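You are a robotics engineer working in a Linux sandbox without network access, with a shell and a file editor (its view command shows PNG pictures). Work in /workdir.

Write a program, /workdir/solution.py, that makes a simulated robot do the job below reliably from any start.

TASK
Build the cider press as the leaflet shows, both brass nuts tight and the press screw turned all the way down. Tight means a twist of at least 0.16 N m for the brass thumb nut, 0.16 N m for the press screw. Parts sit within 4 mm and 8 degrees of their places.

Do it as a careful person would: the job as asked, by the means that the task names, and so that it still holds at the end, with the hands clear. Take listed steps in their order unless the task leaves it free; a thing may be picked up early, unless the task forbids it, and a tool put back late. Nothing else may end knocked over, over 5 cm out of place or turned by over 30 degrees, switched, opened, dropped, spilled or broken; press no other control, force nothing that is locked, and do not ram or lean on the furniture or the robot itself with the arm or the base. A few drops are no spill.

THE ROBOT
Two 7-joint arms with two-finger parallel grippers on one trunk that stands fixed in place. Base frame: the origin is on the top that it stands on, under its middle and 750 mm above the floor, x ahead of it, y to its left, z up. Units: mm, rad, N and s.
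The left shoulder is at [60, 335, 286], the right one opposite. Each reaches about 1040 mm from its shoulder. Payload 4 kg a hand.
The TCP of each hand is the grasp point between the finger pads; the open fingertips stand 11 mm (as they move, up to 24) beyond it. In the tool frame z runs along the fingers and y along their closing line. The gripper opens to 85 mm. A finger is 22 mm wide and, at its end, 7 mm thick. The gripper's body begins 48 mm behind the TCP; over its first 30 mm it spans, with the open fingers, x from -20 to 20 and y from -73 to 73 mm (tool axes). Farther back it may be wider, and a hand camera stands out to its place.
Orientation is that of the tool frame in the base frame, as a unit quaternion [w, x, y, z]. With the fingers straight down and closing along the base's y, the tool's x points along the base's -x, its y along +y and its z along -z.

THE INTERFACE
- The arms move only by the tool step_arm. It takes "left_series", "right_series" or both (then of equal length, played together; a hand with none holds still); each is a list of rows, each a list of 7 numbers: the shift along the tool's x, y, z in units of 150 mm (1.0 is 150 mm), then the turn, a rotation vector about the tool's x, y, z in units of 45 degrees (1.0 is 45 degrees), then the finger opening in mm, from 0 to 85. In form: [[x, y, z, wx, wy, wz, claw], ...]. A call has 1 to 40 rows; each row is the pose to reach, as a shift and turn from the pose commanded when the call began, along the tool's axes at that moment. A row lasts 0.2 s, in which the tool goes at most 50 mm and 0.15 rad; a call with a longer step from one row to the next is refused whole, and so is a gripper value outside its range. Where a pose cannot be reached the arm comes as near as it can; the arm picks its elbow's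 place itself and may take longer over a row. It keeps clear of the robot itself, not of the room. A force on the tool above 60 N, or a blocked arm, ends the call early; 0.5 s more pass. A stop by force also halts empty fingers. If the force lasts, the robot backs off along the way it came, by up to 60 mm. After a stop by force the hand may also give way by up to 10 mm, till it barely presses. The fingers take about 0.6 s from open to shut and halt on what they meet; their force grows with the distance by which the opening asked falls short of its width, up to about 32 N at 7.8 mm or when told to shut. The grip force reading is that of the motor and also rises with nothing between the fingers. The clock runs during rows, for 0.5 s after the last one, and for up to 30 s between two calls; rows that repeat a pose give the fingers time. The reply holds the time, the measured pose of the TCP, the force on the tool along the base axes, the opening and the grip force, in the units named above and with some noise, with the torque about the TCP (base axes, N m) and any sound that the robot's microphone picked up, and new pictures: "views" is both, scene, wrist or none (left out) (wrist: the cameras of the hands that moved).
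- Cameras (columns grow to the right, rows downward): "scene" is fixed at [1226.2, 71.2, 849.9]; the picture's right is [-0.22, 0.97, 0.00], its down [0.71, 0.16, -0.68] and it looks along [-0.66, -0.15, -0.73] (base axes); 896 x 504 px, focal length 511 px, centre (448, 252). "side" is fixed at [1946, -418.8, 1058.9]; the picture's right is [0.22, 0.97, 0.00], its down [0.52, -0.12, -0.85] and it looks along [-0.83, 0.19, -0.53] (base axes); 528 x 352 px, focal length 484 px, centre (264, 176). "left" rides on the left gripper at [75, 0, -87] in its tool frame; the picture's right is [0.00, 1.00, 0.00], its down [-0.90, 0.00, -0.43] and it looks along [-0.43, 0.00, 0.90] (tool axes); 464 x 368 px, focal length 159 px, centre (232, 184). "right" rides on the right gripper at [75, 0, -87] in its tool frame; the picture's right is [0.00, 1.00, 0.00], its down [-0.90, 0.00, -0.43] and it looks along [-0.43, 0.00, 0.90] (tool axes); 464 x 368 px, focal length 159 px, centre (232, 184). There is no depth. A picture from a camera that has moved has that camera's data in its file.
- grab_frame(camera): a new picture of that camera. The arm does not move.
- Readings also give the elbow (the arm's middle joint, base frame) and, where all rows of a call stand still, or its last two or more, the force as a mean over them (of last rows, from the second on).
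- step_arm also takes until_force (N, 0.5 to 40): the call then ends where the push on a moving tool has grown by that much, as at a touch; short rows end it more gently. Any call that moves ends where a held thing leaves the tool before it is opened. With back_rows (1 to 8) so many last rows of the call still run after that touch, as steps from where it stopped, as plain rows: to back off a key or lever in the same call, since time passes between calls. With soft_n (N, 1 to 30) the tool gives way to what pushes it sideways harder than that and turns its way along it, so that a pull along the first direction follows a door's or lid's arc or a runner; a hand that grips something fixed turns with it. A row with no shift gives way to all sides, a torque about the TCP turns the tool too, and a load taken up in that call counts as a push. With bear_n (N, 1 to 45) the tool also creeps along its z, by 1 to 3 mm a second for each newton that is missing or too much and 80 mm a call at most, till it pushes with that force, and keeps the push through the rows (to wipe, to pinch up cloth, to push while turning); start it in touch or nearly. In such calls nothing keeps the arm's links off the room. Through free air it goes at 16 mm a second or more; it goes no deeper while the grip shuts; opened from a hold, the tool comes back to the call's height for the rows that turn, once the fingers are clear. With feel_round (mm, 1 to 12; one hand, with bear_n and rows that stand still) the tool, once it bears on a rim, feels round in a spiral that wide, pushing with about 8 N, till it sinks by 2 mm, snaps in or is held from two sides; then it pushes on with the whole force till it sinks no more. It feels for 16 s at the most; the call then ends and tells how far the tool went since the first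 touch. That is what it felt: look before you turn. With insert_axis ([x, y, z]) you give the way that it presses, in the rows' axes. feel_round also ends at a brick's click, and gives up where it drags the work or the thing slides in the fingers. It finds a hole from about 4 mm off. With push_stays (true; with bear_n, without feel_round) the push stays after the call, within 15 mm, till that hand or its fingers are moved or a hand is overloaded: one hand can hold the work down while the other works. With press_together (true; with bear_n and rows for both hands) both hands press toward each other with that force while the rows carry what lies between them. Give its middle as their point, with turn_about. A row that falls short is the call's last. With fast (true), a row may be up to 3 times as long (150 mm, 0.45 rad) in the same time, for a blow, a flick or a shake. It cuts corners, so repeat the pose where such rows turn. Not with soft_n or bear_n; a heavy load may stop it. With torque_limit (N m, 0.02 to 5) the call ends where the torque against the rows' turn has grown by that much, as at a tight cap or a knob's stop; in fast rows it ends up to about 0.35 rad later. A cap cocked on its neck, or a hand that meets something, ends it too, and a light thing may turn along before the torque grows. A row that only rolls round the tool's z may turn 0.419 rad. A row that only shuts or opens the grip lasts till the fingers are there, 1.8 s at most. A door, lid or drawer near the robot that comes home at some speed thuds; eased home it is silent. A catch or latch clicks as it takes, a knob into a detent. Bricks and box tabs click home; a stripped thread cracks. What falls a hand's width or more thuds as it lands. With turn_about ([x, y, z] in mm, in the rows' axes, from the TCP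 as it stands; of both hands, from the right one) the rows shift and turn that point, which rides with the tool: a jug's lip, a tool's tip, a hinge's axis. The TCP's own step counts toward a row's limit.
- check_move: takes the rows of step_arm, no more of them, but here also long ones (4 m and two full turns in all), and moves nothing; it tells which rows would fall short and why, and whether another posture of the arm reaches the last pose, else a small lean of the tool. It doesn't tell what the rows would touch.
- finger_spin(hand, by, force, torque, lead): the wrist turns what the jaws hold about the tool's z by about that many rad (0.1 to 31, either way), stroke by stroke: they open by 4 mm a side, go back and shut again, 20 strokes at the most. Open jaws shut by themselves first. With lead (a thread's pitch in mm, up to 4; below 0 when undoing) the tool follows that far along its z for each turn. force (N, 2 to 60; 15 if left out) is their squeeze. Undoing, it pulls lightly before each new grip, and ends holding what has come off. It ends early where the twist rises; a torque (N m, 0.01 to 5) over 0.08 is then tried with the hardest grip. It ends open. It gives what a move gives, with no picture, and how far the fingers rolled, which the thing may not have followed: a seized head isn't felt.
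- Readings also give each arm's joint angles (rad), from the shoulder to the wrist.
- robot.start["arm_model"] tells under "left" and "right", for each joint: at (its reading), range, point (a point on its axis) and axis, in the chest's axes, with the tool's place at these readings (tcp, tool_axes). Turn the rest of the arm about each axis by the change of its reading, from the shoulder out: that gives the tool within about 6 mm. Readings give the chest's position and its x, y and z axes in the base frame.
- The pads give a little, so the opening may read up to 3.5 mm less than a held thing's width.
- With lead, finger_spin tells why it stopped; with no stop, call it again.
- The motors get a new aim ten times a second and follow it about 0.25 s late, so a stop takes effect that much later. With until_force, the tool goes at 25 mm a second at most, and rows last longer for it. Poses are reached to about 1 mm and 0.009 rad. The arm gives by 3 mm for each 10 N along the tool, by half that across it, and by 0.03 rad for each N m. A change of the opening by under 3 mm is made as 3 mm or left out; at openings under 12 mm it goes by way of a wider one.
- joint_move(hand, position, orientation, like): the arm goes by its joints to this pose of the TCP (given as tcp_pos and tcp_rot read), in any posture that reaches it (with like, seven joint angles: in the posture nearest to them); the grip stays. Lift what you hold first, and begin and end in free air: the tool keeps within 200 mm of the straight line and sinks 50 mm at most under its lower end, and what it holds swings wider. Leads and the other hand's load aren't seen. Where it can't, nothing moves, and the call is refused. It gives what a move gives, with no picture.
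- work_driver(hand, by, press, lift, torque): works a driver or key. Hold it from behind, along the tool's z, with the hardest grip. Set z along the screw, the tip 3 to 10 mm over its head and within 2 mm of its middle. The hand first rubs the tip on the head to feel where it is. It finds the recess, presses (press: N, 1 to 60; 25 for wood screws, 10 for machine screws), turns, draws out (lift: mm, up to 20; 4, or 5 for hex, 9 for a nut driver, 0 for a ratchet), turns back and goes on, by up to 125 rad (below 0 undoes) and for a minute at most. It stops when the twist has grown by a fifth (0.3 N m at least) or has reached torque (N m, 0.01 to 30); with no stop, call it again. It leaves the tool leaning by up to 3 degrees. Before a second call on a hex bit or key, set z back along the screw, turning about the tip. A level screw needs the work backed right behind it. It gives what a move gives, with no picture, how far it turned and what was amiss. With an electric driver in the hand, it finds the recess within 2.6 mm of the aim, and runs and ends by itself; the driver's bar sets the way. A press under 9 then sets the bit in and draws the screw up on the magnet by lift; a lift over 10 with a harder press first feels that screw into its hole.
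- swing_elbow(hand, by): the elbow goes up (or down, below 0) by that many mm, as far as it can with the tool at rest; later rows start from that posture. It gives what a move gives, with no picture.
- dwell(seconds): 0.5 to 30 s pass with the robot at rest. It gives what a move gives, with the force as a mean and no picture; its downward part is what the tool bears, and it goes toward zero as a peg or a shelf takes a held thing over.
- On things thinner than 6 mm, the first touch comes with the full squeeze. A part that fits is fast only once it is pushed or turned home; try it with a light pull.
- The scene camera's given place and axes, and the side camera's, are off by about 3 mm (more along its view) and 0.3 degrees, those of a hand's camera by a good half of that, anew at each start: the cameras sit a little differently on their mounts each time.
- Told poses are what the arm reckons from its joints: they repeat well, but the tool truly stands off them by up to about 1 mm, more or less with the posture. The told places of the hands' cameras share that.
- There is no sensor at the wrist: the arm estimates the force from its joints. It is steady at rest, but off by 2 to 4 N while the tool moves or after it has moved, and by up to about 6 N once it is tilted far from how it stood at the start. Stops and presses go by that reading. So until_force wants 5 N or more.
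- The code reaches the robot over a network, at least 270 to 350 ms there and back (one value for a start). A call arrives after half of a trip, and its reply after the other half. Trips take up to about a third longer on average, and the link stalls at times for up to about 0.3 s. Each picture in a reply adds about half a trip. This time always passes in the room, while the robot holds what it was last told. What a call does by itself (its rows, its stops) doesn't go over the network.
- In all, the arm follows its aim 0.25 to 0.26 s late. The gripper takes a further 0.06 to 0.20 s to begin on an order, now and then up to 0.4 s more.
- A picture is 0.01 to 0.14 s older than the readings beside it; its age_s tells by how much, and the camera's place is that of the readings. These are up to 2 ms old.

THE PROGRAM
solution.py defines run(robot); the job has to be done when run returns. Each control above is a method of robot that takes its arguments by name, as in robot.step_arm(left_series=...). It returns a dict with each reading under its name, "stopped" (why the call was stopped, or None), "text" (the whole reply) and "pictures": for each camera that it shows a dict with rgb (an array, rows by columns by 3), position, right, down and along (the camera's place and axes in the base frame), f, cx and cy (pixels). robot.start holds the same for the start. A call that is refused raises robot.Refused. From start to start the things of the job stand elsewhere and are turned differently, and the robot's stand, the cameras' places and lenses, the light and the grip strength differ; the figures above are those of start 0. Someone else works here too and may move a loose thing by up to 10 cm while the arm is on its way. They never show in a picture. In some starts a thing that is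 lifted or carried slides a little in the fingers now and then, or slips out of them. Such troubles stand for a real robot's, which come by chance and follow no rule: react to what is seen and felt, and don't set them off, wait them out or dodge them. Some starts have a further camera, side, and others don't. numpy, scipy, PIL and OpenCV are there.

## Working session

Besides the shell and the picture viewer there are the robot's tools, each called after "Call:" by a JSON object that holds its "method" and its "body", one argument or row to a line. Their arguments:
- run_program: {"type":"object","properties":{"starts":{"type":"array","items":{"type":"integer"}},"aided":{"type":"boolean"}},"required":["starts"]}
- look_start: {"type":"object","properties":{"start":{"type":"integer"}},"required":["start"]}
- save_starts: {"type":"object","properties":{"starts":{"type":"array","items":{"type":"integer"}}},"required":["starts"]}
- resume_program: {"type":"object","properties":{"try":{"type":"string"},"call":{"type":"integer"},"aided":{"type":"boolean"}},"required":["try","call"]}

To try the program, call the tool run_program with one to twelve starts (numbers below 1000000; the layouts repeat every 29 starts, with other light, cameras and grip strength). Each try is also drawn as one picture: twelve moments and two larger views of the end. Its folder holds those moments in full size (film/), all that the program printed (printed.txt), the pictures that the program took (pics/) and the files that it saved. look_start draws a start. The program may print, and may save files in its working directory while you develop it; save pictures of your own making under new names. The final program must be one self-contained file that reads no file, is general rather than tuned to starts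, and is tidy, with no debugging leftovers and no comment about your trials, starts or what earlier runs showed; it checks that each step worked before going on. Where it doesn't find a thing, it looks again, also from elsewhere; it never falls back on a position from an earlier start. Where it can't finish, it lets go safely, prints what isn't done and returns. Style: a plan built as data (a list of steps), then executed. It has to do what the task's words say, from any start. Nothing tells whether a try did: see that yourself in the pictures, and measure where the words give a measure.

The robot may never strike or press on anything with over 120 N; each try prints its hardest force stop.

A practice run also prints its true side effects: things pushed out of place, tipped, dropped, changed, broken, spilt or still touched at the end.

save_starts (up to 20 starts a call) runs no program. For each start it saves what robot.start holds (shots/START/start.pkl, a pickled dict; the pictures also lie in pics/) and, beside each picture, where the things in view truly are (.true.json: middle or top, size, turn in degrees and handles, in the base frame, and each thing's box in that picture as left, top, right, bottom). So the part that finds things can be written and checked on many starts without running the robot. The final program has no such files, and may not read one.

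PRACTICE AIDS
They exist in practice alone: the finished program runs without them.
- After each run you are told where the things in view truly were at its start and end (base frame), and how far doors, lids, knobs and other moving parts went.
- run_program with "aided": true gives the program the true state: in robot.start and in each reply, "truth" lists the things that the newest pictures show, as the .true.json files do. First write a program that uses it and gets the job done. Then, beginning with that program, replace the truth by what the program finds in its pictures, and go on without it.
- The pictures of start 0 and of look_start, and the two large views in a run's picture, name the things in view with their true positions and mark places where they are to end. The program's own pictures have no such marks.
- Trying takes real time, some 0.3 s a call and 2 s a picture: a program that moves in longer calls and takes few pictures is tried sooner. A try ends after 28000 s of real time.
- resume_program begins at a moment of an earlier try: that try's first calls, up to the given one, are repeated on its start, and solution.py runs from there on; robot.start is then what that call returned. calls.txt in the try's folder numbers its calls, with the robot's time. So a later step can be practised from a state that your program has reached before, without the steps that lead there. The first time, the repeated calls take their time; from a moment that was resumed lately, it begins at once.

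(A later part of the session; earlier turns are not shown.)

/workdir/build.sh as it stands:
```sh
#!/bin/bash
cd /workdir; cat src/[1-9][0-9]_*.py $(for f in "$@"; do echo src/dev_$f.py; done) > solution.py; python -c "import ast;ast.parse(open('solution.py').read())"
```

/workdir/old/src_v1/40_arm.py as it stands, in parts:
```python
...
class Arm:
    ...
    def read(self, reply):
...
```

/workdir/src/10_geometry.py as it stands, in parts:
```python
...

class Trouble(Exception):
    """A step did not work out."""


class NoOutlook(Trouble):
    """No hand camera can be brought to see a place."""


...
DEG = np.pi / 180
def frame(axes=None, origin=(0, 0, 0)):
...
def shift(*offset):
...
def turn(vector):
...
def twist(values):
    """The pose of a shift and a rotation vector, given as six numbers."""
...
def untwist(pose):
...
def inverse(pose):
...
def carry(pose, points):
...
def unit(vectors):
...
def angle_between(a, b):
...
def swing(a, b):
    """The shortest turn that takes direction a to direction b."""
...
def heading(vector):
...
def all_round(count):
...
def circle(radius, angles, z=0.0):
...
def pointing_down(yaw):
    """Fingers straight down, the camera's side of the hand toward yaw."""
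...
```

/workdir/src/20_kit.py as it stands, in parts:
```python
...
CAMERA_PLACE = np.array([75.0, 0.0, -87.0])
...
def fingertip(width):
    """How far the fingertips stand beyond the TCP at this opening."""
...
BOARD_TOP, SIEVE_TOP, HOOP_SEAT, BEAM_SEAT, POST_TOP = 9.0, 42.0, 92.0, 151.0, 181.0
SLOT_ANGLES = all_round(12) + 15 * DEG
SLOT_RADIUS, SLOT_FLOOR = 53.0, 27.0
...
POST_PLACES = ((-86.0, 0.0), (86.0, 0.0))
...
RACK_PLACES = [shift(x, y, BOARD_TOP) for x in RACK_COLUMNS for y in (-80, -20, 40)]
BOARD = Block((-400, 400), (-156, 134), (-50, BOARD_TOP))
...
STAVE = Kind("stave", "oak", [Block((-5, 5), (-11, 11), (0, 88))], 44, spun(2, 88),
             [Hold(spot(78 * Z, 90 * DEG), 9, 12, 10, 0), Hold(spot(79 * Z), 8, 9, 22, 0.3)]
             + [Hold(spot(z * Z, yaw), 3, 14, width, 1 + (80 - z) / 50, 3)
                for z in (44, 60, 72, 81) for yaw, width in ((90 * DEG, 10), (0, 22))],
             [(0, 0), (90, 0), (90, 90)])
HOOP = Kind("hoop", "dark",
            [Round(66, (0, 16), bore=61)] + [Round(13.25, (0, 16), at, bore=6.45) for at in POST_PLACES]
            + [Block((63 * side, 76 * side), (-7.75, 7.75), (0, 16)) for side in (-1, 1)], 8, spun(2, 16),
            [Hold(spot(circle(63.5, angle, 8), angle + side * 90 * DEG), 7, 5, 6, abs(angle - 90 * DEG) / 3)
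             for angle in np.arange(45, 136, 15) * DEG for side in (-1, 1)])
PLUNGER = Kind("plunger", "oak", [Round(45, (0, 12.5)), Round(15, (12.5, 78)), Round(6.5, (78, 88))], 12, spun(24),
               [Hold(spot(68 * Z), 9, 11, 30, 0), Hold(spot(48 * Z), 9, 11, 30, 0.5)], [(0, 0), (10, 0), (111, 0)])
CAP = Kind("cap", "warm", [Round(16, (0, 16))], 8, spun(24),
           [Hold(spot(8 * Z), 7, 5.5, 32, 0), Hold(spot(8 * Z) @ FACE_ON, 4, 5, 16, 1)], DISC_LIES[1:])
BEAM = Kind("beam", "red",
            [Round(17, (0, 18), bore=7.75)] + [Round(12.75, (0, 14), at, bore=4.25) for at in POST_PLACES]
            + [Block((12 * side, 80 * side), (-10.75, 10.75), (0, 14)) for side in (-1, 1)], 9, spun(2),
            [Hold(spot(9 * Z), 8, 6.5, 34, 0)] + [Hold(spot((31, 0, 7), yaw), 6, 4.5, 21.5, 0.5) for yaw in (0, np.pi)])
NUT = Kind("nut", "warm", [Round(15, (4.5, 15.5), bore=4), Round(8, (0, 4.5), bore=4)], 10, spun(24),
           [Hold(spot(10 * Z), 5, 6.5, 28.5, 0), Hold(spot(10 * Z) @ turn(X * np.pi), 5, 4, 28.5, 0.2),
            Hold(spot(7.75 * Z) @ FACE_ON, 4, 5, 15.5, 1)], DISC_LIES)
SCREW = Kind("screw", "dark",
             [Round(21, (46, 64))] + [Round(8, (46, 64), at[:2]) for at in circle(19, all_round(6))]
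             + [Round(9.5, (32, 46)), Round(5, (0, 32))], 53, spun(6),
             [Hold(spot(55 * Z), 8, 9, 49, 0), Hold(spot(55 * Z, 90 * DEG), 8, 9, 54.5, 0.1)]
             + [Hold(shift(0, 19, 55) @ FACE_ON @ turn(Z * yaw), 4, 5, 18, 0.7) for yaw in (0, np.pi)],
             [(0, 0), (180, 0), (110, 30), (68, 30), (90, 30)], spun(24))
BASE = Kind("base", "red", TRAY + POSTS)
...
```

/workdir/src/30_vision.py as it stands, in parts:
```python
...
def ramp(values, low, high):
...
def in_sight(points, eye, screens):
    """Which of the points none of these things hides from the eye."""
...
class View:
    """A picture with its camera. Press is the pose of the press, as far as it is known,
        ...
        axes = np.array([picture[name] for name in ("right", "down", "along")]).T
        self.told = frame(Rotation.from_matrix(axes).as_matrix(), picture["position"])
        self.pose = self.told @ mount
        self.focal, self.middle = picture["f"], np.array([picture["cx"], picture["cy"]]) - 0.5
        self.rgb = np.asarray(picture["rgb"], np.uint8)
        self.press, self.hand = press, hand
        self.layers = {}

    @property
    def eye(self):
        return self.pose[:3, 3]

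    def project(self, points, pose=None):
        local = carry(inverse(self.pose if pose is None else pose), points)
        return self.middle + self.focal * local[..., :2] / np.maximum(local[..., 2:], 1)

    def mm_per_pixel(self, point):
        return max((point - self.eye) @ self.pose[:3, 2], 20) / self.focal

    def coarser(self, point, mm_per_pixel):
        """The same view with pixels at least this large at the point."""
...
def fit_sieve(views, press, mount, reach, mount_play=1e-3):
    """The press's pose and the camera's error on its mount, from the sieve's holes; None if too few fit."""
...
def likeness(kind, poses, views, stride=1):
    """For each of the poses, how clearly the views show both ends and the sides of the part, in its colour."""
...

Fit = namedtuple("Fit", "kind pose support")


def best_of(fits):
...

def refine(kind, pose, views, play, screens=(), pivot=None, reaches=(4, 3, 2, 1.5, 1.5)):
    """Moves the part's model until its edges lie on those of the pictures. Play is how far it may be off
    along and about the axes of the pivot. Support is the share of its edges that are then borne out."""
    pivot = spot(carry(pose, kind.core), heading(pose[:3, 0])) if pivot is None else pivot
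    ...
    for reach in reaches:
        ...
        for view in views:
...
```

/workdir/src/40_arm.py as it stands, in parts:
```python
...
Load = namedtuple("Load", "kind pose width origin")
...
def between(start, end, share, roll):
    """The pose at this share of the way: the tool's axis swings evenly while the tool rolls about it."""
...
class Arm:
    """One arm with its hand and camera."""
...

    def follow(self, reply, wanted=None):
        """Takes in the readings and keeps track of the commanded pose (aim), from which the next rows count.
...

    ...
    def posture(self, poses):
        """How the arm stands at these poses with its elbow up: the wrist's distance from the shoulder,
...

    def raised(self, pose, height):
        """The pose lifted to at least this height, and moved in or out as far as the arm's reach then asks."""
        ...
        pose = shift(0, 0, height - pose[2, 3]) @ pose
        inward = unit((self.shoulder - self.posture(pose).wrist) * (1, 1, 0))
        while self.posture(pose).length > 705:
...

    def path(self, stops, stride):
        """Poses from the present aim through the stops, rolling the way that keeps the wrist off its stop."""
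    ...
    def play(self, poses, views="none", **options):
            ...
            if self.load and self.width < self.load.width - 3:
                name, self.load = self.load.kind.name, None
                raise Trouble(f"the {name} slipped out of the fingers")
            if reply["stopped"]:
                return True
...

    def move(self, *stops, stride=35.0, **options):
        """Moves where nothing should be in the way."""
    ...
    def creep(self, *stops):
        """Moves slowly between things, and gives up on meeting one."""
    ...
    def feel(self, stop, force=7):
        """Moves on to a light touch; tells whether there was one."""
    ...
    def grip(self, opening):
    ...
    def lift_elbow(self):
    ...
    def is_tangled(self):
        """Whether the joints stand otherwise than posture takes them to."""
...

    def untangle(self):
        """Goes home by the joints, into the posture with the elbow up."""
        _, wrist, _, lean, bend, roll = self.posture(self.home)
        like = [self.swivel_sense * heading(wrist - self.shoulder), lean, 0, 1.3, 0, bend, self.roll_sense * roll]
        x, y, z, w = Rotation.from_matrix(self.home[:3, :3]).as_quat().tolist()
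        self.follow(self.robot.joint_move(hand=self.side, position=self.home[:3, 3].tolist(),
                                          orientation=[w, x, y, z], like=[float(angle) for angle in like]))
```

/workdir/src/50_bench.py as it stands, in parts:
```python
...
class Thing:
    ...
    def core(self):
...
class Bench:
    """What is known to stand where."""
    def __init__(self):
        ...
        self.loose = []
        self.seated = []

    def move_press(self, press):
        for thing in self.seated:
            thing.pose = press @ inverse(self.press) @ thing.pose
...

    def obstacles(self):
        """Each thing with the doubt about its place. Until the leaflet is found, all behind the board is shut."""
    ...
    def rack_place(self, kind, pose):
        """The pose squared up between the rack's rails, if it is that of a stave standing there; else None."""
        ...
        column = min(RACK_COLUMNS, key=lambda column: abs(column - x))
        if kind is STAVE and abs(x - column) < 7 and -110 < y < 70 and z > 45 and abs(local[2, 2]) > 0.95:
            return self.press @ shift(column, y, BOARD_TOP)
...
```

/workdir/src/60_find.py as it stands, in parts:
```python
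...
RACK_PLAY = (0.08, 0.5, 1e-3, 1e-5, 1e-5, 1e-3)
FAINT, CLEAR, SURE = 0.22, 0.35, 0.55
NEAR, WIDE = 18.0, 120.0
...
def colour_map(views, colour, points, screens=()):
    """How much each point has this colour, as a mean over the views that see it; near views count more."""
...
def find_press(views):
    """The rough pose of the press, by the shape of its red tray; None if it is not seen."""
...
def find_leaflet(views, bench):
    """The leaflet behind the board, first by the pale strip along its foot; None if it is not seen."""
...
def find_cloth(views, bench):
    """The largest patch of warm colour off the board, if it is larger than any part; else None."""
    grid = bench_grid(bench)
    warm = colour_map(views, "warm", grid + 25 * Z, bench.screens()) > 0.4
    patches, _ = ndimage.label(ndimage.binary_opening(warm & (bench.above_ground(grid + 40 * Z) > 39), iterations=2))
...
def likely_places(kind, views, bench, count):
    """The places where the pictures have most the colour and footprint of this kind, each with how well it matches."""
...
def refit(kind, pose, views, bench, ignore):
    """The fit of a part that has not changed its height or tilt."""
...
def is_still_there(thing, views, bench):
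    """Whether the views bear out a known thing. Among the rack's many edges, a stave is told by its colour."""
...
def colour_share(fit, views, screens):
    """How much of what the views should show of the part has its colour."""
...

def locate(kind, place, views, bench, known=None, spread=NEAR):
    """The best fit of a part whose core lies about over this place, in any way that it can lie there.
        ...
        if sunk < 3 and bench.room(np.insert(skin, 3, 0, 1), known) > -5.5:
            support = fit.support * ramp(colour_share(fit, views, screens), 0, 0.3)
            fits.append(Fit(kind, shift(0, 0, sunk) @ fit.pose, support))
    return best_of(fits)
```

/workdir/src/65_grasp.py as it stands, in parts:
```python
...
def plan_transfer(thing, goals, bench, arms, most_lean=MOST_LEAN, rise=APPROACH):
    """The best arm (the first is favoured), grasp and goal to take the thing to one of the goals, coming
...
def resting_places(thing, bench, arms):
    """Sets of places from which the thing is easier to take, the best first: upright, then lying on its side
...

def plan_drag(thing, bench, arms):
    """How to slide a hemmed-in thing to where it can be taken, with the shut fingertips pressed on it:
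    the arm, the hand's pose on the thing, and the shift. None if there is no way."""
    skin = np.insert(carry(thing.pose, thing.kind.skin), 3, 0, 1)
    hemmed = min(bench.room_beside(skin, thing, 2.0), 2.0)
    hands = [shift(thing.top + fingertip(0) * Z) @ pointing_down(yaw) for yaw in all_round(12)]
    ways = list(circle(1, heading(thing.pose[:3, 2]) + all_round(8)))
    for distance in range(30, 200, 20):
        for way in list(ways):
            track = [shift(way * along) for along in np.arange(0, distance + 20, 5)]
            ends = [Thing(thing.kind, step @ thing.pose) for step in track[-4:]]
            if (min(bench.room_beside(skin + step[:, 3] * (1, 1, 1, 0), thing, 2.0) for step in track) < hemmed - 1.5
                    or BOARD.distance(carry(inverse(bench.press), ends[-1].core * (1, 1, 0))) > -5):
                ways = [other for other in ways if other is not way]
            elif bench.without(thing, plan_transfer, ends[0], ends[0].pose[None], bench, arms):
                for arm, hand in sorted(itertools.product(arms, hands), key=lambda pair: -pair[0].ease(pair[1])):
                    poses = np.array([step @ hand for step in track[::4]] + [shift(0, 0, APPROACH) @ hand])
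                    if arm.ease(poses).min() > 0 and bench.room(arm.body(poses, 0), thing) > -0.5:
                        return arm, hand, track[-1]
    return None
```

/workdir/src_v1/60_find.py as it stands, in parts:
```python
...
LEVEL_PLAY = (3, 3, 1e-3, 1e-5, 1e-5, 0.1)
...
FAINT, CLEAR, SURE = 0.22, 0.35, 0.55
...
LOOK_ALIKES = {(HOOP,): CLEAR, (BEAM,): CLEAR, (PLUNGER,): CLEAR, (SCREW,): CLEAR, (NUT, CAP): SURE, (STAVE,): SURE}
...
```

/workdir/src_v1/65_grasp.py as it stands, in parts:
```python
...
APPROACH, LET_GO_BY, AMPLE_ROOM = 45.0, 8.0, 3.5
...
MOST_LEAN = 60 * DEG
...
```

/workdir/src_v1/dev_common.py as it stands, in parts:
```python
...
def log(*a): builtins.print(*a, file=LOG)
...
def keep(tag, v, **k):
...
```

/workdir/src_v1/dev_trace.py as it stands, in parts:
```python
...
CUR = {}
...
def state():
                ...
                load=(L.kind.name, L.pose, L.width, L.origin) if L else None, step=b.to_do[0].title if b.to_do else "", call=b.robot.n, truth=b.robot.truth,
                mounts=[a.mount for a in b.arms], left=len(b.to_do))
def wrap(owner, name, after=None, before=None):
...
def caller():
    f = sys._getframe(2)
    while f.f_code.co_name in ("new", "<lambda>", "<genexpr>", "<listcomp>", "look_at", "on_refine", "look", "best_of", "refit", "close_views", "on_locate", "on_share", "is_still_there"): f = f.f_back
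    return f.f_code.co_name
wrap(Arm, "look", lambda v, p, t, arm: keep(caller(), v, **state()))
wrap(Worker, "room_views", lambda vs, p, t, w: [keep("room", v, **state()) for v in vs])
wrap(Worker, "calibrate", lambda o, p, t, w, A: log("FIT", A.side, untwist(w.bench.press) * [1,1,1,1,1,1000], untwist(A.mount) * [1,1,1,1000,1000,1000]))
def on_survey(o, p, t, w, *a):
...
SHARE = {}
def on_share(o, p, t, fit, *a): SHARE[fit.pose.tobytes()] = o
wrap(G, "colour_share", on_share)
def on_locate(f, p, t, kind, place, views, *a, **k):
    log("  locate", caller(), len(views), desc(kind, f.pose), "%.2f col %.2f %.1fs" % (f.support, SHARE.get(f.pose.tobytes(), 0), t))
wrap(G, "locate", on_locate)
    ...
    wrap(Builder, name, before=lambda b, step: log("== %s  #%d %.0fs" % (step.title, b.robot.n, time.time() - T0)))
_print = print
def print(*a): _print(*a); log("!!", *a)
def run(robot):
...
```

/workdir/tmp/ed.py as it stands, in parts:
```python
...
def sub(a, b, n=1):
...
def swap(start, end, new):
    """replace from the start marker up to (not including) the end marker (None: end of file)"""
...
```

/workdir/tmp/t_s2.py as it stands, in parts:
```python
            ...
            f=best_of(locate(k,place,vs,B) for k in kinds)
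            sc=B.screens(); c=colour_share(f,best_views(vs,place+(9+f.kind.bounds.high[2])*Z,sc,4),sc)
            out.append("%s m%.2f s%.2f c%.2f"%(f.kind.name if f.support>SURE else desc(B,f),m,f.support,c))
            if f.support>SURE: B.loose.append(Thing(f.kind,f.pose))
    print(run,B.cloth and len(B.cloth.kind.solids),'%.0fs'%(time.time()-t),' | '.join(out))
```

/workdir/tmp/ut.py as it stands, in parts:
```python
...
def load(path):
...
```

```bash
cd /workdir/tmp && python - <<'EOF'
from ed import *
sub('''class Trouble(Exception):
    """A step did not work out."""
''','''class Trouble(Exception):
    """A step did not work out. Lost is the part that is in doubt since, as it was last known."""

    def __init__(self, message, lost=None):
        super().__init__(message)
        self.lost = lost
''')
# ---- arm
sub('''                name, self.load = self.load.kind.name, None
                raise Trouble(f"the {name} slipped out of the fingers")
''','''                lost, self.load = self.held, None
                raise Trouble(f"the {lost.kind.name} slipped out of the fingers", lost)
''')
sub('''    def follow(self, reply, wanted=None):''','''    @property
    def held(self):
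        return Thing(self.load.kind, self.pose @ self.load.pose)

    def follow(self, reply, wanted=None):''')
swap('    def raised(self, pose, height):','        inward = unit(','''    def raised(self, pose, height, righted=0.0):
        """The pose lifted to at least this height, with this share of its lean taken out, and moved in or out
        as far as the arm's reach then asks."""
        if pose[2, 3] >= height and not righted:
            return pose
        attitude = turn(righted * untwist(swing(pose[:3, 2], -Z))[3:]) @ pose
        pose = frame(attitude[:3, :3], (*pose[:2, 3], max(pose[2, 3], height)))
''')
swap('    def untangle(self):',None,'''    def untangle(self):
        """Goes by the joints to its home or near it, into the posture with the elbow up."""
        for offset in ((0, 0, 0), (0, 0, 120), (-80, 0, 60), (100, 0, 60)):
            pose = shift(offset) @ self.home
            _, wrist, _, lean, bend, roll = self.posture(pose)
            like = [self.swivel_sense * heading(wrist - self.shoulder), lean, 0, 1.3, 0, bend, self.roll_sense * roll]
            x, y, z, w = Rotation.from_matrix(pose[:3, :3]).as_quat().tolist()
            with contextlib.suppress(self.robot.Refused):
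                self.follow(self.robot.joint_move(hand=self.side, position=pose[:3, 3].tolist(),
                                                  orientation=[w, x, y, z], like=[float(angle) for angle in like]))
                return
            self.follow(self.robot.swing_elbow(hand=self.side, by=100.0))
        raise Trouble(f"the {self.side} arm finds no way home")
''')
# ---- bench
sub('''        self.seated = []

''','''        self.seated = []
        self.lost = []

''')
sub('''y < 70 and z > 45 and''','''y < 70 and 45 < z < 62 and''')
# ---- locate
sub('''            support = fit.support * ramp(colour_share(fit, views, screens), 0, 0.3)
            fits.append(Fit(kind, shift(0, 0, sunk) @ fit.pose, support))
''','''            fits.append(Fit(kind, shift(0, 0, sunk) @ fit.pose, fit.support * credit(fit, views, screens)))
''')
sub('''def locate(kind, place''','''def credit(fit, views, screens):
    """How far a fit is to be believed. A stave's straight edges match much else, so its ends have to show too."""
    if fit.kind is STAVE:
        return ramp(likeness(STAVE, fit.pose[None], views)[0], 0.1, 0.36)
    return ramp(colour_share(fit, views, screens), 0, 0.3)


def locate(kind, place''')
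swap('def plan_drag(',None,'''def plan_drag(thing, bench, arms):
    """How to slide a hemmed-in thing to where it can be taken, with the shut fingertips pressed on it:
    the arm, the hand's pose on the thing, and the shift. None if there is no way."""
    def room(step):
        return bench.room(np.insert(carry(step @ thing.pose, thing.kind.skin), 3, 0, 1), thing)

    def off_board(step):
        return BOARD.distance(carry(inverse(bench.press) @ step, thing.core * (1, 1, 0)))

    def can_take(step):
        after, moved = copy.copy(bench), Thing(thing.kind, step @ thing.pose)
        after.loose = [moved if other is thing else other for other in bench.loose]
        return plan_transfer(moved, moved.pose @ thing.kind.twins, after, arms)

    hands = [(arm, shift(thing.top + fingertip(0) * Z) @ pointing_down(yaw)) for arm in arms for yaw in all_round(12)]
    hands.sort(key=lambda pair: -pair[0].ease(pair[1]))
    for distance, azimuth in itertools.product(range(35, 200, 20), heading(thing.pose[:3, 2]) + all_round(8)):
        track = [shift(circle(along, azimuth)) for along in range(0, distance + 1, 5)]
        if (all(room(step) > min(room(track[0]), 0) - 1.5 for step in track)
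                and off_board(track[-1]) <= max(off_board(track[0]), -8) and can_take(track[-4])):
            for arm, hand in hands:
                poses = np.array([step @ hand for step in track[::3] + [shift(0, 0, APPROACH)]])
                if arm.ease(poses).min() > 0 and bench.room(arm.body(poses, 0), thing) > -0.5:
                    return arm, hand, track[-1]
    return None
''')
EOF
cat > ../src/70_work.py <<'EOF'


# ---------------------------------------------------------------- getting about

CRUISE_HEIGHTS = (0, 140, 180, 220, 260, 300, 340, 380)
TALLEST_LOOSE = 100.0
LOOKING_OPENING = 24.0
CALIBRATION_TOUR = ((-60, 340, -100), (60, 230, -100), (0, 230, 0), (-40, 230, 100))
SURVEY_TOUR = ((-330, 60), (-320, -110), (-170, -130), (-130, 110), (50, -140), (110, 130), (230, -120), (300, 60),
               (410, -70))


def outlooks():
    """Attitudes of the hand, with a line of sight of its camera and what each costs."""
    leans = [(np.eye(4), 0.0)] + [(turn(circle(lean, azimuth)), 0.8 * lean)
                                  for lean in (20 * DEG, 40 * DEG) for azimuth in all_round(8)]
    sights = [(unit(np.array(sight)), cost) for sight, cost in
              (((-0.25, 0, 1), 0.0), ((-0.15, 0.5, 1), 0.15), ((-0.15, -0.5, 1), 0.15))]
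    for (lean, lean_cost), yaw, (sight, sight_cost) in itertools.product(leans, all_round(12), sights):
        attitude = lean @ pointing_down(yaw)
        yield attitude, carry(attitude, sight), lean_cost + sight_cost


OUTLOOK_ATTITUDES, OUTLOOK_SIGHTS, OUTLOOK_COSTS = map(np.array, zip(*outlooks()))


class Worker:
    """The robot at its bench: it moves the arms about and looks at things."""

    def __init__(self, robot):
        self.robot = robot
        self.arms = [Arm(robot, "left"), Arm(robot, "right")]
        self.arm = self.arms[0]
        self.bench = Bench()
        self.surveys = itertools.count()

    def use(self, arm):
        if arm is not self.arm:
            self.park()
            self.arm = arm

    def park(self):
        arm = self.arm
        if arm.is_tangled():
            with contextlib.suppress(Trouble):
                arm.move(arm.raised(arm.aim, arm.home[2, 3]))
            arm.untangle()
        self.travel(arm.home)
        arm.lift_elbow()

    def travel(self, goal):
        """Goes up, across and down to the goal, on the lowest route that is clear and suits the arm."""
        arm, routes = self.arm, []

        def room(poses, floor=-np.inf):
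            body = arm.body(poses, max(arm.width, arm.opening), arm.load)
            return min(self.bench.room(body), (body[:, 2] - floor).min() + 15)

        least_room = min(room([arm.aim]), room([goal]), 12) - 3
        least_ease = min(arm.ease(arm.aim), arm.ease(goal), 0) - 0.15
        for height, righted in itertools.product(CRUISE_HEIGHTS, (0, 0.5, 1)):
            stops = [arm.raised(arm.aim, height, righted), arm.raised(goal, height, righted), goal]
            rising, across, whole = (arm.path(stops[:count], 35.0) for count in (1, 2, 3))
            cramped = max(18 - room(across[len(rising) - 1:], TALLEST_LOOSE), least_room - room(whole), 0)
            strained = max(least_ease - arm.ease(np.array(whole)).min(), 0)
            routes.append((cramped + 8 * strained, stops))
            if not cramped and not strained:
                break
        arm.move(*min(routes, key=lambda route: route[0])[1])

    def look(self):
        return self.arm.look(self.bench.press)

    def look_at(self, target, distance, earlier=(), arms=None, ignore=None, through=False):
        """A new view of the target from about this distance, and from another side than the earlier ones.
        With through, it does not matter what stands before the target."""
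        options = []
        for arm, stretch in itertools.product(arms or self.arms, (1, 1.25, 1.6, 2.2)):
            eyes = target - stretch * distance * OUTLOOK_SIGHTS
            poses = OUTLOOK_ATTITUDES.copy()
            poses[:, :3, 3] = eyes - poses[:, :3, :3] @ CAMERA_PLACE
            ease = arm.ease(poses)
            merit = ease - OUTLOOK_COSTS - np.log(stretch) - 0.15 * (arm is not self.arm)
            merit -= 0.03 * np.abs(arm.posture(poses).roll - arm.posture(arm.aim).roll)
            for view in earlier:
                merit -= ramp(angle_between(eyes - target, view.eye - target), 40 * DEG, 0)
            options += [(merit[k], arm, poses[k], eyes[k]) for k in np.flatnonzero(ease > 0.1)]
        for _, arm, pose, eye in sorted(options, key=lambda option: -option[0]):
            if ((through or in_sight(target[None], eye, self.bench.screens(ignore))[0])
                    and self.bench.room(arm.body([pose], LOOKING_OPENING, arm.load)) > 14):
                self.use(arm)
                arm.opening = LOOKING_OPENING
                self.travel(pose)
                return self.look()
        raise NoOutlook("there is no clear place to look from")

    def look_round(self, target, distance, count=2, ignore=None, through=False):
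        """Views of the target from so many sides, all with the same camera."""
        views = []
        for _ in range(count):
            views.append(self.look_at(target, distance, views, views and [self.arm], ignore, through))
        return views

    def room_views(self):
        cameras = [name for name in self.robot.start["pictures"] if name in ("scene", "side")]
        return [View(self.robot.grab_frame(camera=name)["pictures"][name], self.bench.press) for name in cameras]

    def calibrate(self):
        """Looks at the sieve from several sides, to learn the press's pose and how the camera sits on the hand.
        Gives the views, or None if they do not show the sieve."""
        arm, bench, views = self.arm, self.bench, []
        outward = heading(bench.press[:3, 3] - arm.shoulder)
        for aside, height, yaw in CALIBRATION_TOUR:
            eye = shift(carry(bench.press, height * Z)) @ pointing_down(outward + yaw * DEG) @ shift(aside * Y)
            pose = eye @ shift(-CAMERA_PLACE)
            while bench.room(arm.body([pose], arm.opening)) < 18:
                pose = shift(0, 0, 10) @ pose
            self.travel(pose)
            views.append(self.look())
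            rough = fit_sieve(views[-1:], bench.press, arm.mount, 16)
            if rough and len(views) < 3:
                bench.press = rough[0]
        fine = fit_sieve(views, bench.press, arm.mount, 6, 1)
        if not fine:
            return None
        bench.press, arm.mount = fine
        for view in views:
            view.press, view.pose = bench.press, view.told @ arm.mount
        return views

    def sight_press(self, views):
        """Finds the press roughly; if these views do not show it, with the hands moved out of the way."""
        self.bench.press = find_press(views)
        if self.bench.press is None:
            for arm in self.arms:
                arm.untangle()
            self.bench.press = find_press(self.room_views() + [arm.look(None) for arm in self.arms])
        if self.bench.press is None:
            raise Trouble("the base of the press was not found")

    def get_bearings(self):
        """Finds the press, takes both hands out of the way and calibrates their cameras. Gives the views taken."""
        hands = {arm.side: (arm.pose, arm.width) for arm in self.arms}
        self.sight_press([View(picture, hand=hands.get(name)) for name, picture in self.robot.start["pictures"].items()])
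        for arm in self.arms:
            self.arm, arm.opening = arm, LOOKING_OPENING
            self.park()
        views = []
        for arm in self.arms:
            self.use(arm)
            tour = self.calibrate()
            if not tour:
                self.sight_press([self.look()] + self.room_views())
                tour = self.calibrate()
            if not tour:
                raise Trouble("the sieve of the press was not found")
            views += tour
        self.bench.loose = [Thing(STAVE, self.bench.press @ place) for place in RACK_PLACES]
        return views

    def leads(self, kinds, count, views, far_views):
        """Fits of what may be things of these kinds, each with a place and its promise: first round where one was
        lost, then wherever the views have their colour."""
        bench = self.bench
        for lost in [thing for thing in reversed(bench.lost) if thing.kind in kinds]:
            with contextlib.suppress(NoOutlook):
                place = np.r_[lost.core[:2], 30]
                fit = locate(lost.kind, place, self.look_round(place, 230, 4, through=True), bench, spread=WIDE)
                if fit.support > FAINT:
                    yield fit, place, 1.0
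        for place, match in likely_places(kinds[0], views + far_views, bench, count + 4):
            yield best_of(locate(kind, place, views, bench) for kind in kinds), place, match

    def search(self, kinds, count, views, far_views):
        """Adds up to so many things of these kinds to the loose ones. Doubtful places get a closer look."""
        bench, doubtful = self.bench, []
        enough = len(bench.loose) + count

        def look_closer(place):
            with contextlib.suppress(NoOutlook):
                close = self.look_round(place, 170 + kinds[0].size / 2)
                fit = best_of(locate(kind, place, close, bench) for kind in kinds)
                if fit.support > CLEAR:
                    bench.loose.insert(0, Thing(fit.kind, fit.pose))

        for fit, place, promise in self.leads(kinds, count, views, far_views):
            place = carry(fit.pose, fit.kind.core) if fit.support > FAINT else place + (BOARD_TOP * Z + fit.kind.core)
            if fit.support > LOOK_ALIKES[kinds]:
                bench.loose.insert(0, Thing(fit.kind, fit.pose))
            elif promise == 1:
                look_closer(place)
            else:
                doubtful.append((fit.support + promise, place))
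            if len(bench.loose) == enough:
                return
        for _, place in sorted(doubtful, key=lambda pair: -pair[0]):
            if len(bench.loose) < enough:
                look_closer(place)

    def survey(self, wanted, earlier=()):
        """Looks all over the bench, checks the known loose things and searches for the missing ones."""
        bench, views = self.bench, list(earlier)
        aside = circle(25, 2.4 * next(self.surveys))
        for place in SURVEY_TOUR:
            with contextlib.suppress(NoOutlook):
                views.append(self.look_at(carry(bench.press, aside + (*place, 45)), 260, through=True))
        far_views = self.room_views()
        bench.leaflet = bench.leaflet or find_leaflet(views + far_views, bench)
        bench.cloth = find_cloth(views + far_views, bench)
        for thing in [thing for thing in bench.loose if not is_still_there(thing, views, bench)]:
            bench.loose.remove(thing)
            bench.lost.append(thing)

        def missing(kinds):
            return sum(kind in kinds for kind in wanted) - sum(thing.kind in kinds for thing in bench.loose)

        for kinds in LOOK_ALIKES:
            if missing(kinds) > 0:
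                self.search(kinds, missing(kinds), views, far_views)
            if missing(kinds) <= 0:
                bench.lost = [thing for thing in bench.lost if thing.kind not in kinds]
EOF
cat > ../src/80_build.py <<'EOF'


# ---------------------------------------------------------------- building

HOVER = 10.0
TRIES, MOVES = 6, 5
PECKS = np.r_[circle(1.1, all_round(6)[[0, 3, 1, 4, 2, 5]]), circle(2.3, all_round(10))]

# Seat is the part's pose in the press, and guide the thing that it is sighted against. The other numbers are heights
# over the seat: where the way in begins, where the hand lets go, and how much higher it may come to a stop.
Place = namedtuple("Place", "title kind seat guide mouth let_go slack most_lean", defaults=(0.0, 5.0, MOST_LEAN))
# Seat is the part's pose when it is all the way down, and travel how far the thread takes it.
Tighten = namedtuple("Tighten", "title kind seat travel pitch torque")


class Builder(Worker):
    """Carries out the steps of a plan."""

    def __init__(self, robot, plan):
        super().__init__(robot)
        self.to_do = list(plan)

    @property
    def wanted(self):
        return [step.kind for step in self.to_do if isinstance(step, Place)]

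    @property
    def ready_arms(self):
        return sorted(self.arms, key=lambda arm: arm is not self.arm)

    def examine(self, kind):
        """A loose thing of this kind. Unless the rack holds it in place, it is looked at closely from two sides."""
        bench = self.bench
        kinds = next(kinds for kinds in LOOK_ALIKES if kind in kinds)
        things = [thing for thing in bench.loose if thing.kind in kinds]
        for thing in sorted(things, key=lambda thing: thing.kind is not kind):
            if bench.rack_place(thing.kind, thing.pose) is not None:
                return thing
            views = self.look_round(thing.core, 120 + kind.size / 2, ignore=thing)
            fit = best_of(locate(other, thing.core, views, bench, thing) for other in kinds if other in self.wanted)
            if fit.support < FAIR:
                bench.loose.remove(thing)
                raise Trouble(f"the {thing.kind.name} is no longer where it was", thing)
            thing.kind, thing.pose = fit.kind, fit.pose
            if fit.kind is kind:
                return thing
        raise Trouble(f"no {kind.name} was found")

    def take_hold(self, thing, transfer):
        """Comes up to the thing, makes sure that it is still there, and shuts the fingers on it."""
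        self.use(transfer.arm)
        arm = self.arm
        arm.opening = transfer.opening
        self.travel(thing.pose @ transfer.grasp @ shift(0, 0, -APPROACH))
        if self.bench.rack_place(thing.kind, thing.pose) is None:
            fit = refit(thing.kind, thing.pose, [self.look()], self.bench, thing)
            if fit.support < FAINT:
                raise Trouble(f"the {thing.kind.name} is no longer where it was")
            thing.pose = fit.pose
        hand = thing.pose @ transfer.grasp
        arm.creep(hand @ shift(0, 0, 10 - APPROACH), hand)
        arm.grip(0)
        if not -4 < arm.width - transfer.width < (7 if thing.kind is SCREW else 3):
            arm.grip(transfer.opening)
            raise Trouble(f"the fingers did not shut on the {thing.kind.name} as they should")

    def pick_up(self, thing, transfer):
        try:
            self.take_hold(thing, transfer)
        except Trouble:
            self.bench.lost.append(thing)
            raise
        finally:
            self.bench.loose.remove(thing)
        arm = self.arm
        off = untwist(inverse(arm.pose) @ thing.pose @ transfer.grasp) * (1, 0, 1, 0, 1, 0)
        arm.load = Load(thing.kind, twist(off) @ inverse(transfer.grasp), arm.width, thing.pose)
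        arm.creep(shift(0, 0, APPROACH) @ arm.aim)

    def see_load(self, view):
        """Finds how the part now sits in the fingers. The long parts may turn there, and the hoop sags."""
        arm, kind = self.arm, self.arm.load.kind
        pads = arm.pose @ shift(0, 0, fingertip(arm.load.width) - 8)
        play = (1.5, 0.3, 1e-2, 0.03 if kind is HOOP else 1e-3, 0.02, 0.03 if kind in (HOOP, BEAM) else 1e-3)
        fit = best_of(refine(kind, arm.held.pose, [view], play, pivot=pads, reaches=reaches)
                      for reaches in (REACHES, (7, 5) + REACHES))
        if fit.support > FAINT:
            arm.load = arm.load._replace(pose=inverse(arm.pose) @ fit.pose)

    def see_guide(self, kind, view):
        """How far what the part goes onto stands from where it was taken to be."""
        bench, arm = self.bench, self.arm
        if kind is BASE:
            sighted = fit_sieve([view], bench.press, arm.mount, 5)
            return sighted[0] @ inverse(bench.press) if sighted else np.eye(4)
        guide = next(thing for thing in bench.seated if thing.kind is kind)
        fit = refine(kind, guide.pose, [view], LEVEL_PLAY, bench.screens(guide) + [arm.held])
        return fit.pose @ inverse(guide.pose) if fit.support > FAINT else np.eye(4)

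    def work_in(self, goal, low_enough):
        """Lowers the part to its goal; where it meets a rim, tries a little to each side.
        Tells whether it got there."""
        arm = self.arm
        hand = goal @ inverse(arm.load.pose)
        offset, lowest = np.zeros(3), np.inf
        arm.creep(shift(0, 0, arm.aim[2, 3] - hand[2, 3] - 3) @ hand)
        while True:
            arm.feel(shift(offset - 6 * Z) @ hand)
            height = arm.pose[2, 3] - hand[2, 3]
            if height < low_enough:
                return True
            if height < lowest - 2.5:
                lowest, offsets = height, iter(offset + PECKS)
            backed_off = shift(offset + (height + 4) * Z) @ hand
            offset = next(offsets, None)
            if offset is None:
                return False
            arm.move(backed_off, shift(offset + (height + 4) * Z) @ hand, stride=4.0)

    def let_go(self):
        arm = self.arm
        width, arm.load = arm.load.width, None
        arm.grip(width + LET_GO_BY)
        arm.creep(arm.aim @ shift(0, 0, -APPROACH))

    def set_down(self, goal):
        """Puts the part down on the bench."""
        arm = self.arm
        self.travel(shift(0, 0, APPROACH) @ goal @ inverse(arm.load.pose))
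        self.see_load(self.look())
        self.work_in(goal, 10.0)
        self.bench.loose.insert(0, Thing(arm.load.kind, goal))
        self.let_go()

    def drag(self, thing, arm, hand, step):
        """Slides the thing along under the shut fingertips."""
        self.use(arm)
        arm.opening = 0.0
        self.travel(shift(0, 0, APPROACH) @ hand)
        arm.feel(shift(0, 0, -5) @ hand)
        arm.move(step @ arm.aim, stride=6.0, bear_n=8)
        thing.pose = step @ thing.pose
        arm.creep(shift(0, 0, APPROACH) @ arm.aim)

    def move_aside(self, thing):
        """Brings a thing that lies awkwardly to where it is easier to take."""
        bench = self.bench
        for rests in filter(None, resting_places(thing, bench, self.arms)):
            transfer = plan_transfer(thing, np.array(rests), bench, self.ready_arms)
            if transfer:
                self.pick_up(thing, transfer)
                self.set_down(transfer.goal)
                return
        drag = plan_drag(thing, bench, self.ready_arms)
        if not drag:
            bench.loose.sort(key=lambda other: other is thing)
            raise Trouble(f"there is no way to take the {thing.kind.name}")
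        self.drag(thing, *drag)

    def fetch(self, step):
        """Picks up a part so that it can go on its seat, and gives the goal there."""
        goals = shift(0, 0, step.let_go) @ self.bench.press @ step.seat @ step.kind.fits
        for _ in range(MOVES):
            thing = self.examine(step.kind)
            transfer = plan_transfer(thing, goals, self.bench, self.ready_arms, step.most_lean,
                                     step.mouth - step.let_go + HOVER)
            if transfer:
                self.pick_up(thing, transfer)
                return transfer.goal
            self.move_aside(thing)
        raise Trouble(f"the {step.kind.name} could not be stood upright")

    def see_seated(self, thing, views, rises=(0,)):
        """The best fit of a part on its seat or this far above it, however it is turned."""
        screens = self.bench.screens(thing)
        spins = (0, 20 * DEG, -20 * DEG) if thing.kind is SCREW else (0,)
        play = (1.5, 1.5, 1e-3 if len(views) == 1 else 2, 0.01, 0.01, 0.1)
        return best_of(refine(thing.kind, shift(0, 0, rise) @ thing.pose @ turn(Z * spin), views, play, screens)
                       for rise in rises for spin in spins)

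    def is_seated(self, thing):
        """Whether the pictures show the part on its seat: from where the hand is, else from two more sides."""
        def agrees(fit):
            return fit.support > FAIR and np.linalg.norm(carry(fit.pose, thing.kind.core) - thing.core) < 4

        views = [self.look()]
        if agrees(self.see_seated(thing, views)):
            return True
        for _ in range(2):
            views.append(self.look_at(thing.top, 150, views, ignore=thing))
        return agrees(self.see_seated(thing, views, np.arange(0, 25, 4)))

    def place(self, step):
        """Fetches a part and puts it on its seat."""
        goal = self.fetch(step)
        arm, bench = self.arm, self.bench
        self.travel(shift(0, 0, step.mouth - step.let_go + HOVER) @ goal @ inverse(arm.load.pose))
        view = self.look()
        self.see_load(view)
        if not self.work_in(self.see_guide(step.guide, view) @ goal, step.slack):
            raise Trouble(f"the {step.kind.name} does not go in")
        thing = Thing(step.kind, shift(0, 0, -step.let_go) @ goal)
        bench.seated.append(thing)
        try:
            self.let_go()
            if not self.is_seated(thing):
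                raise Trouble(f"the {step.kind.name} is not on its seat")
        except Trouble:
            bench.lost.append(bench.seated.pop())
            raise

    def tighten(self, step):
        """Turns a part down its thread until it resists with the torque asked."""
        bench = self.bench
        seat = bench.press @ step.seat
        thing = min((thing for thing in bench.seated if thing.kind is step.kind),
                    key=lambda thing: np.linalg.norm(thing.pose[:3, 3] - seat[:3, 3]))
        transfer = plan_transfer(thing, thing.pose @ step.kind.twins, bench, self.ready_arms, 0.0)
        if not transfer:
            raise Trouble(f"there is no way to take the {step.kind.name}")
        self.take_hold(thing, transfer)
        arm = self.arm
        arm.feel(shift(0, 0, -4) @ arm.aim, 6)
        start = arm.pose[2, 3]
        while True:
            arm.follow(self.robot.finger_spin(hand=arm.side, by=31, force=15, torque=step.torque, lead=step.pitch))
            if arm.reply["stopped"] or start - arm.pose[2, 3] > step.travel + 5:
                break
        outcome, arm.opening = arm.reply["stopped"], arm.width
        arm.creep(shift(0, 0, APPROACH) @ arm.aim)
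        if "torque" not in (outcome or ""):
            raise Trouble(f"the {step.kind.name} did not get tight")
        thing.pose = frame(thing.pose[:3, :3], seat[:3, 3])
        if not self.is_seated(thing):
            raise Trouble(f"the {step.kind.name} is not all the way down")

    def back_out(self):
        """Lifts the hand clear, and puts down what it holds where that came from."""
        arm = self.arm
        with contextlib.suppress(Trouble):
            arm.play(arm.path([arm.raised(arm.aim, arm.aim[2, 3] + APPROACH)], 8.0), until_force=25)
        if arm.is_tangled():
            self.park()
        if arm.load:
            self.set_down(arm.load.origin)

    def attempt(self, title, *actions):
        """Does the actions; on trouble, tells of it. Gives whether all went well."""
        try:
            for action in actions:
                action()
        except (Trouble, self.robot.Refused) as trouble:
            print(f"{title}: {trouble}")
            if isinstance(trouble, Trouble) and trouble.lost:
                self.bench.lost.append(trouble.lost)
            return False
        return True

    def carry_out(self, step):
        """Tries a step several times, looking round anew in between. Tells whether it was done."""
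        action = functools.partial(self.place if isinstance(step, Place) else self.tighten, step)
        return self.attempt(step.title, action) or any(
            self.attempt(step.title, self.back_out, lambda: self.survey(self.wanted), action) for _ in range(TRIES - 1))

    def build(self):
        if not self.attempt("take stock", lambda: self.survey(self.wanted, self.get_bearings())):
            return
        while self.to_do and self.carry_out(self.to_do[0]):
            self.to_do.pop(0)
        if self.to_do:
            self.attempt("let go", self.back_out)
        self.attempt("take the hand away", self.park)


def make_plan():
    """The leaflet's steps. The ring of staves is closed last on the side of the rack."""
    plan = []
    for number, slot in enumerate((0, 11, 1, 10, 2, 9, 3, 8, 5, 6, 4, 7), 1):
        seat = turn(Z * SLOT_ANGLES[slot]) @ shift(SLOT_RADIUS, 0, SLOT_FLOOR)
        plan.append(Place(f"set stave {number}", STAVE, seat, BASE, mouth=88, slack=9))
    plan += [Place("put the hoop over the posts", HOOP, shift(0, 0, HOOP_SEAT), BASE, mouth=89, let_go=20, slack=1),
             Place("put the plunger in", PLUNGER, shift(0, 0, SIEVE_TOP), BASE, mouth=73),
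             Place("put the cap on the plunger", CAP, shift(0, 0, 120), PLUNGER, mouth=10),
             Place("put the beam on the posts", BEAM, shift(0, 0, BEAM_SEAT), HOOP, mouth=30)]
    for number, post in enumerate(POST_PLACES, 1):
        plan += [Place(f"put nut {number} on its post", NUT, shift(*post, 172.5), BEAM, mouth=8.5, slack=4.5, most_lean=0),
                 Tighten(f"tighten nut {number}", NUT, shift(*post, 165), travel=9, pitch=1.25, torque=0.3)]
    return plan + [Place("put the screw into the beam", SCREW, shift(0, 0, 145), BEAM, mouth=24, slack=6),
                   Tighten("turn the screw down", SCREW, shift(0, 0, 137), travel=9, pitch=1.5, torque=0.3)]


def run(robot):
    builder = Builder(robot, make_plan())
    builder.build()
    print("Not done: " + "; ".join(step.title for step in builder.to_do) if builder.to_do else "The press is built.")
EOF
python - <<'EOF'
from ed import *
sub('FAINT, CLEAR, SURE = 0.22, 0.35, 0.55','FAINT, FAIR, CLEAR, SURE = 0.22, 0.3, 0.35, 0.55')
sub('pivot=None, reaches=(4, 3, 2, 1.5, 1.5)):','pivot=None, reaches=REACHES):')
sub('''Fit = namedtuple("Fit", "kind pose support")
''','''Fit = namedtuple("Fit", "kind pose support")
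REACHES = (4, 3, 2, 1.5, 1.5)
''')
sub('''    warm = colour_map(views, "warm", grid + 25 * Z, bench.screens()) > 0.4''','''    warm = colour_map(views, "warm", grid + 25 * Z, bench.screens(bench.cloth)) > 0.4''')
swap('    def move_press(self, press):','    def obstacles','')
EOF
cd ..; python - <<'EOF'
p='src/dev_trace.py'; s=open(p).read()
s=s.replace('lambda v, p, t, arm: keep(caller()','lambda v, p, t, arm, press: keep(caller()')
s=s.replace('"close_views", "on_locate"','"look_round", "on_locate"')
s=s.replace('lambda o, p, t, w, A: log("FIT", A.side, untwist(w.bench.press) * [1,1,1,1,1,1000], untwist(A.mount)','lambda o, p, t, w: log("FIT", w.arm.side, untwist(w.bench.press) * [1,1,1,1,1,1000], untwist(w.arm.mount)')
s=s.replace('''wrap(G, "colour_share", on_share)''','''wrap(G, "credit", on_share)''')
s=s.replace('''"%.2f col %.2f %.1fs" % (f.support, SHARE.get(f.pose.tobytes(), 0), t))''','''"%.2f %.1fs" % (f.support, t))''')
s=s.replace('''_print = print
''','''wrap(G, "plan_drag", lambda o, p, t, thing, *a: log("  drag", o and (o[0].side, CUR["b"].bench.press[:3, :3].T @ o[2][:3, 3]), "%.0fs" % t))
def before_move(arm, *stops, **k):
    if len(stops) == 3:
        P = np.array(arm.path(stops, 35.0)); e = arm.ease(P).min(); r = CUR["b"].bench.room(arm.body(P, max(arm.width, arm.opening), arm.load))
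        if e < -0.15 or r < 1 or stops[0][2, 3] > 375: log("    route h%.0f ease %.2f room %.1f" % (stops[0][2, 3], e, r))
wrap(Arm, "move", before=before_move)
_print = print
''')
s=s.replace('mounts=[a.mount for a in b.arms]','lost=ts(B.lost), mounts=[a.mount for a in b.arms]')
open(p,'w').write(s)
EOF
./build.sh common trace; cd tmp; sed -i 's/c=colour_share(f,best_views(vs,place+(9+f.kind.bounds.high\[2\])\*Z,sc,4),sc)/c=0/; s/if f.support>SURE: B.loose/if f.support>LOOK_ALIKES[kinds]: B.loose/; s/f.kind.name if f.support>SURE/f.kind.name if f.support>LOOK_ALIKES[kinds]/; s/ c%.2f"/ %.0s"/' t_s2.py; (timeout 570 python t_s2.py 0 6 > o1.txt 2>&1 & timeout 570 python t_s2.py 6 11 > o2.txt 2>&1; wait); cat o1.txt o2.txt
```

```text
016_start10 38 52s hoop m0.59 s0.57  | beam m0.78 s0.68  | plunger m0.80 s0.53  | screw m0.48 s0.54  | nut m0.72 s0.68  | nut(117.7,-164.4,15.6 t59 a-97 y-90.1) m0.70 s0.41  | cap m0.60 s0.66  | nut(-62.4,-126.0,25.0 t67 a-63 y-121.8) m0.44 s0.24  | nut(-220.6,52.1,23.7 t49 a180 y-180.0) m0.34 s0.32 
017_start29 40 49s hoop m0.64 s0.52  | beam m0.79 s0.54  | plunger m0.75 s0.40  | screw m0.61 s0.37  | nut(413.4,-51.4,12.5 t28 a-10 y-179.9) m0.67 s0.34  | nut(359.6,-162.8,14.6 t41 a-89 y-90.0) m0.62 s0.30  | cap m0.53 s0.59  | nut(-190.5,4.5,61.5 t51 a179 y-179.9) m0.34 s0.19  | nut(332.1,70.5,34.6 t70 a28 y-5.5) m0.30 s0.24 
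017_start33 39 42s hoop m0.56 s0.57  | beam m0.79 s0.63  | plunger m0.76 s0.52  | screw m0.43 s0.45  | nut m0.60 s0.63  | cap m0.52 s0.57  | nut m0.44 s0.55 
017_start35 40 52s hoop m0.64 s0.55  | beam m0.79 s0.56  | plunger m0.54 s0.66  | screw m0.52 s0.45  | nut m0.72 s0.61  | cap m0.67 s0.61  | nut(264.4,-166.2,11.7 t15 a-91 y-179.9) m0.47 s0.53  | nut(-80.8,-113.0,32.5 t101 a83 y-141.0) m0.34 s0.24  | cap(13.1,88.3,26.6 t67 a91 y90.0) m0.29 s0.35 
017_start38 38 43s hoop m0.66 s0.59  | beam m0.73 s0.74  | plunger m0.69 s0.48  | screw m0.46 s0.51  | nut m0.62 s0.66  | nut(105.5,-164.4,15.0 t51 a-86 y-89.7) m0.61 s0.46  | cap m0.41 s0.71  | cap(-280.7,12.1,47.5 t41 a-180 y-180.0) m0.35 s0.43  | nut(331.7,74.7,26.0 t105 a-156 y-0.6) m0.33 s0.32 
017_start41 38 38s hoop m0.67 s0.54  | beam m0.81 s0.68  | plunger m0.79 s0.46  | screw m0.62 s0.42  | nut m0.59 s0.58  | nut(274.1,-140.0,19.0 t0 a-144 y58.0) m0.59 s0.44  | cap(46.0,-144.4,17.0 t0 a157 y-84.6) m0.44 s0.54  | cap(-244.7,12.2,47.9 t47 a-180 y-120.0) m0.33 s0.30  | cap(-210.0,50.5,29.4 t42 a-180 y167.3) m0.31 s0.28 
017_start42 38 44s hoop m0.63 s0.53  | beam m0.79 s0.57  | plunger m0.70 s0.48  | screw m0.48 s0.43  | nut m0.69 s0.63  | cap m0.65 s0.68  | nut m0.63 s0.68 
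017_start46 45 43s hoop m0.60 s0.57  | beam m0.69 s0.58  | plunger m0.77 s0.44  | screw m0.50 s0.40  | nut m0.64 s0.59  | cap m0.63 s0.62  | nut m0.52 s0.57 
017_start48 37 42s hoop m0.51 s0.59  | beam m0.76 s0.64  | plunger m0.76 s0.47  | screw m0.42 s0.47  | nut m0.79 s0.62  | nut m0.66 s0.64  | cap m0.65 s0.71 
017_start52 39 53s hoop m0.61 s0.49  | beam m0.82 s0.53  | plunger m0.68 s0.45  | screw m0.52 s0.62  | cap m0.71 s0.65  | nut(396.7,-16.2,19.0 t0 a8 y-180.0) m0.70 s0.51  | nut m0.68 s0.63  | nut(362.3,-59.6,24.0 t87 a-90 y-89.2) m0.53 s0.33  | cap(-154.4,-36.8,26.6 t55 a166 y-132.2) m0.52 s0.30 
017_start55 40 42s hoop m0.49 s0.62  | beam m0.75 s0.68  | plunger m0.75 s0.54  | screw m0.62 s0.48  | nut m0.72 s0.72  | cap m0.68 s0.67  | nut m0.66 s0.71 
```

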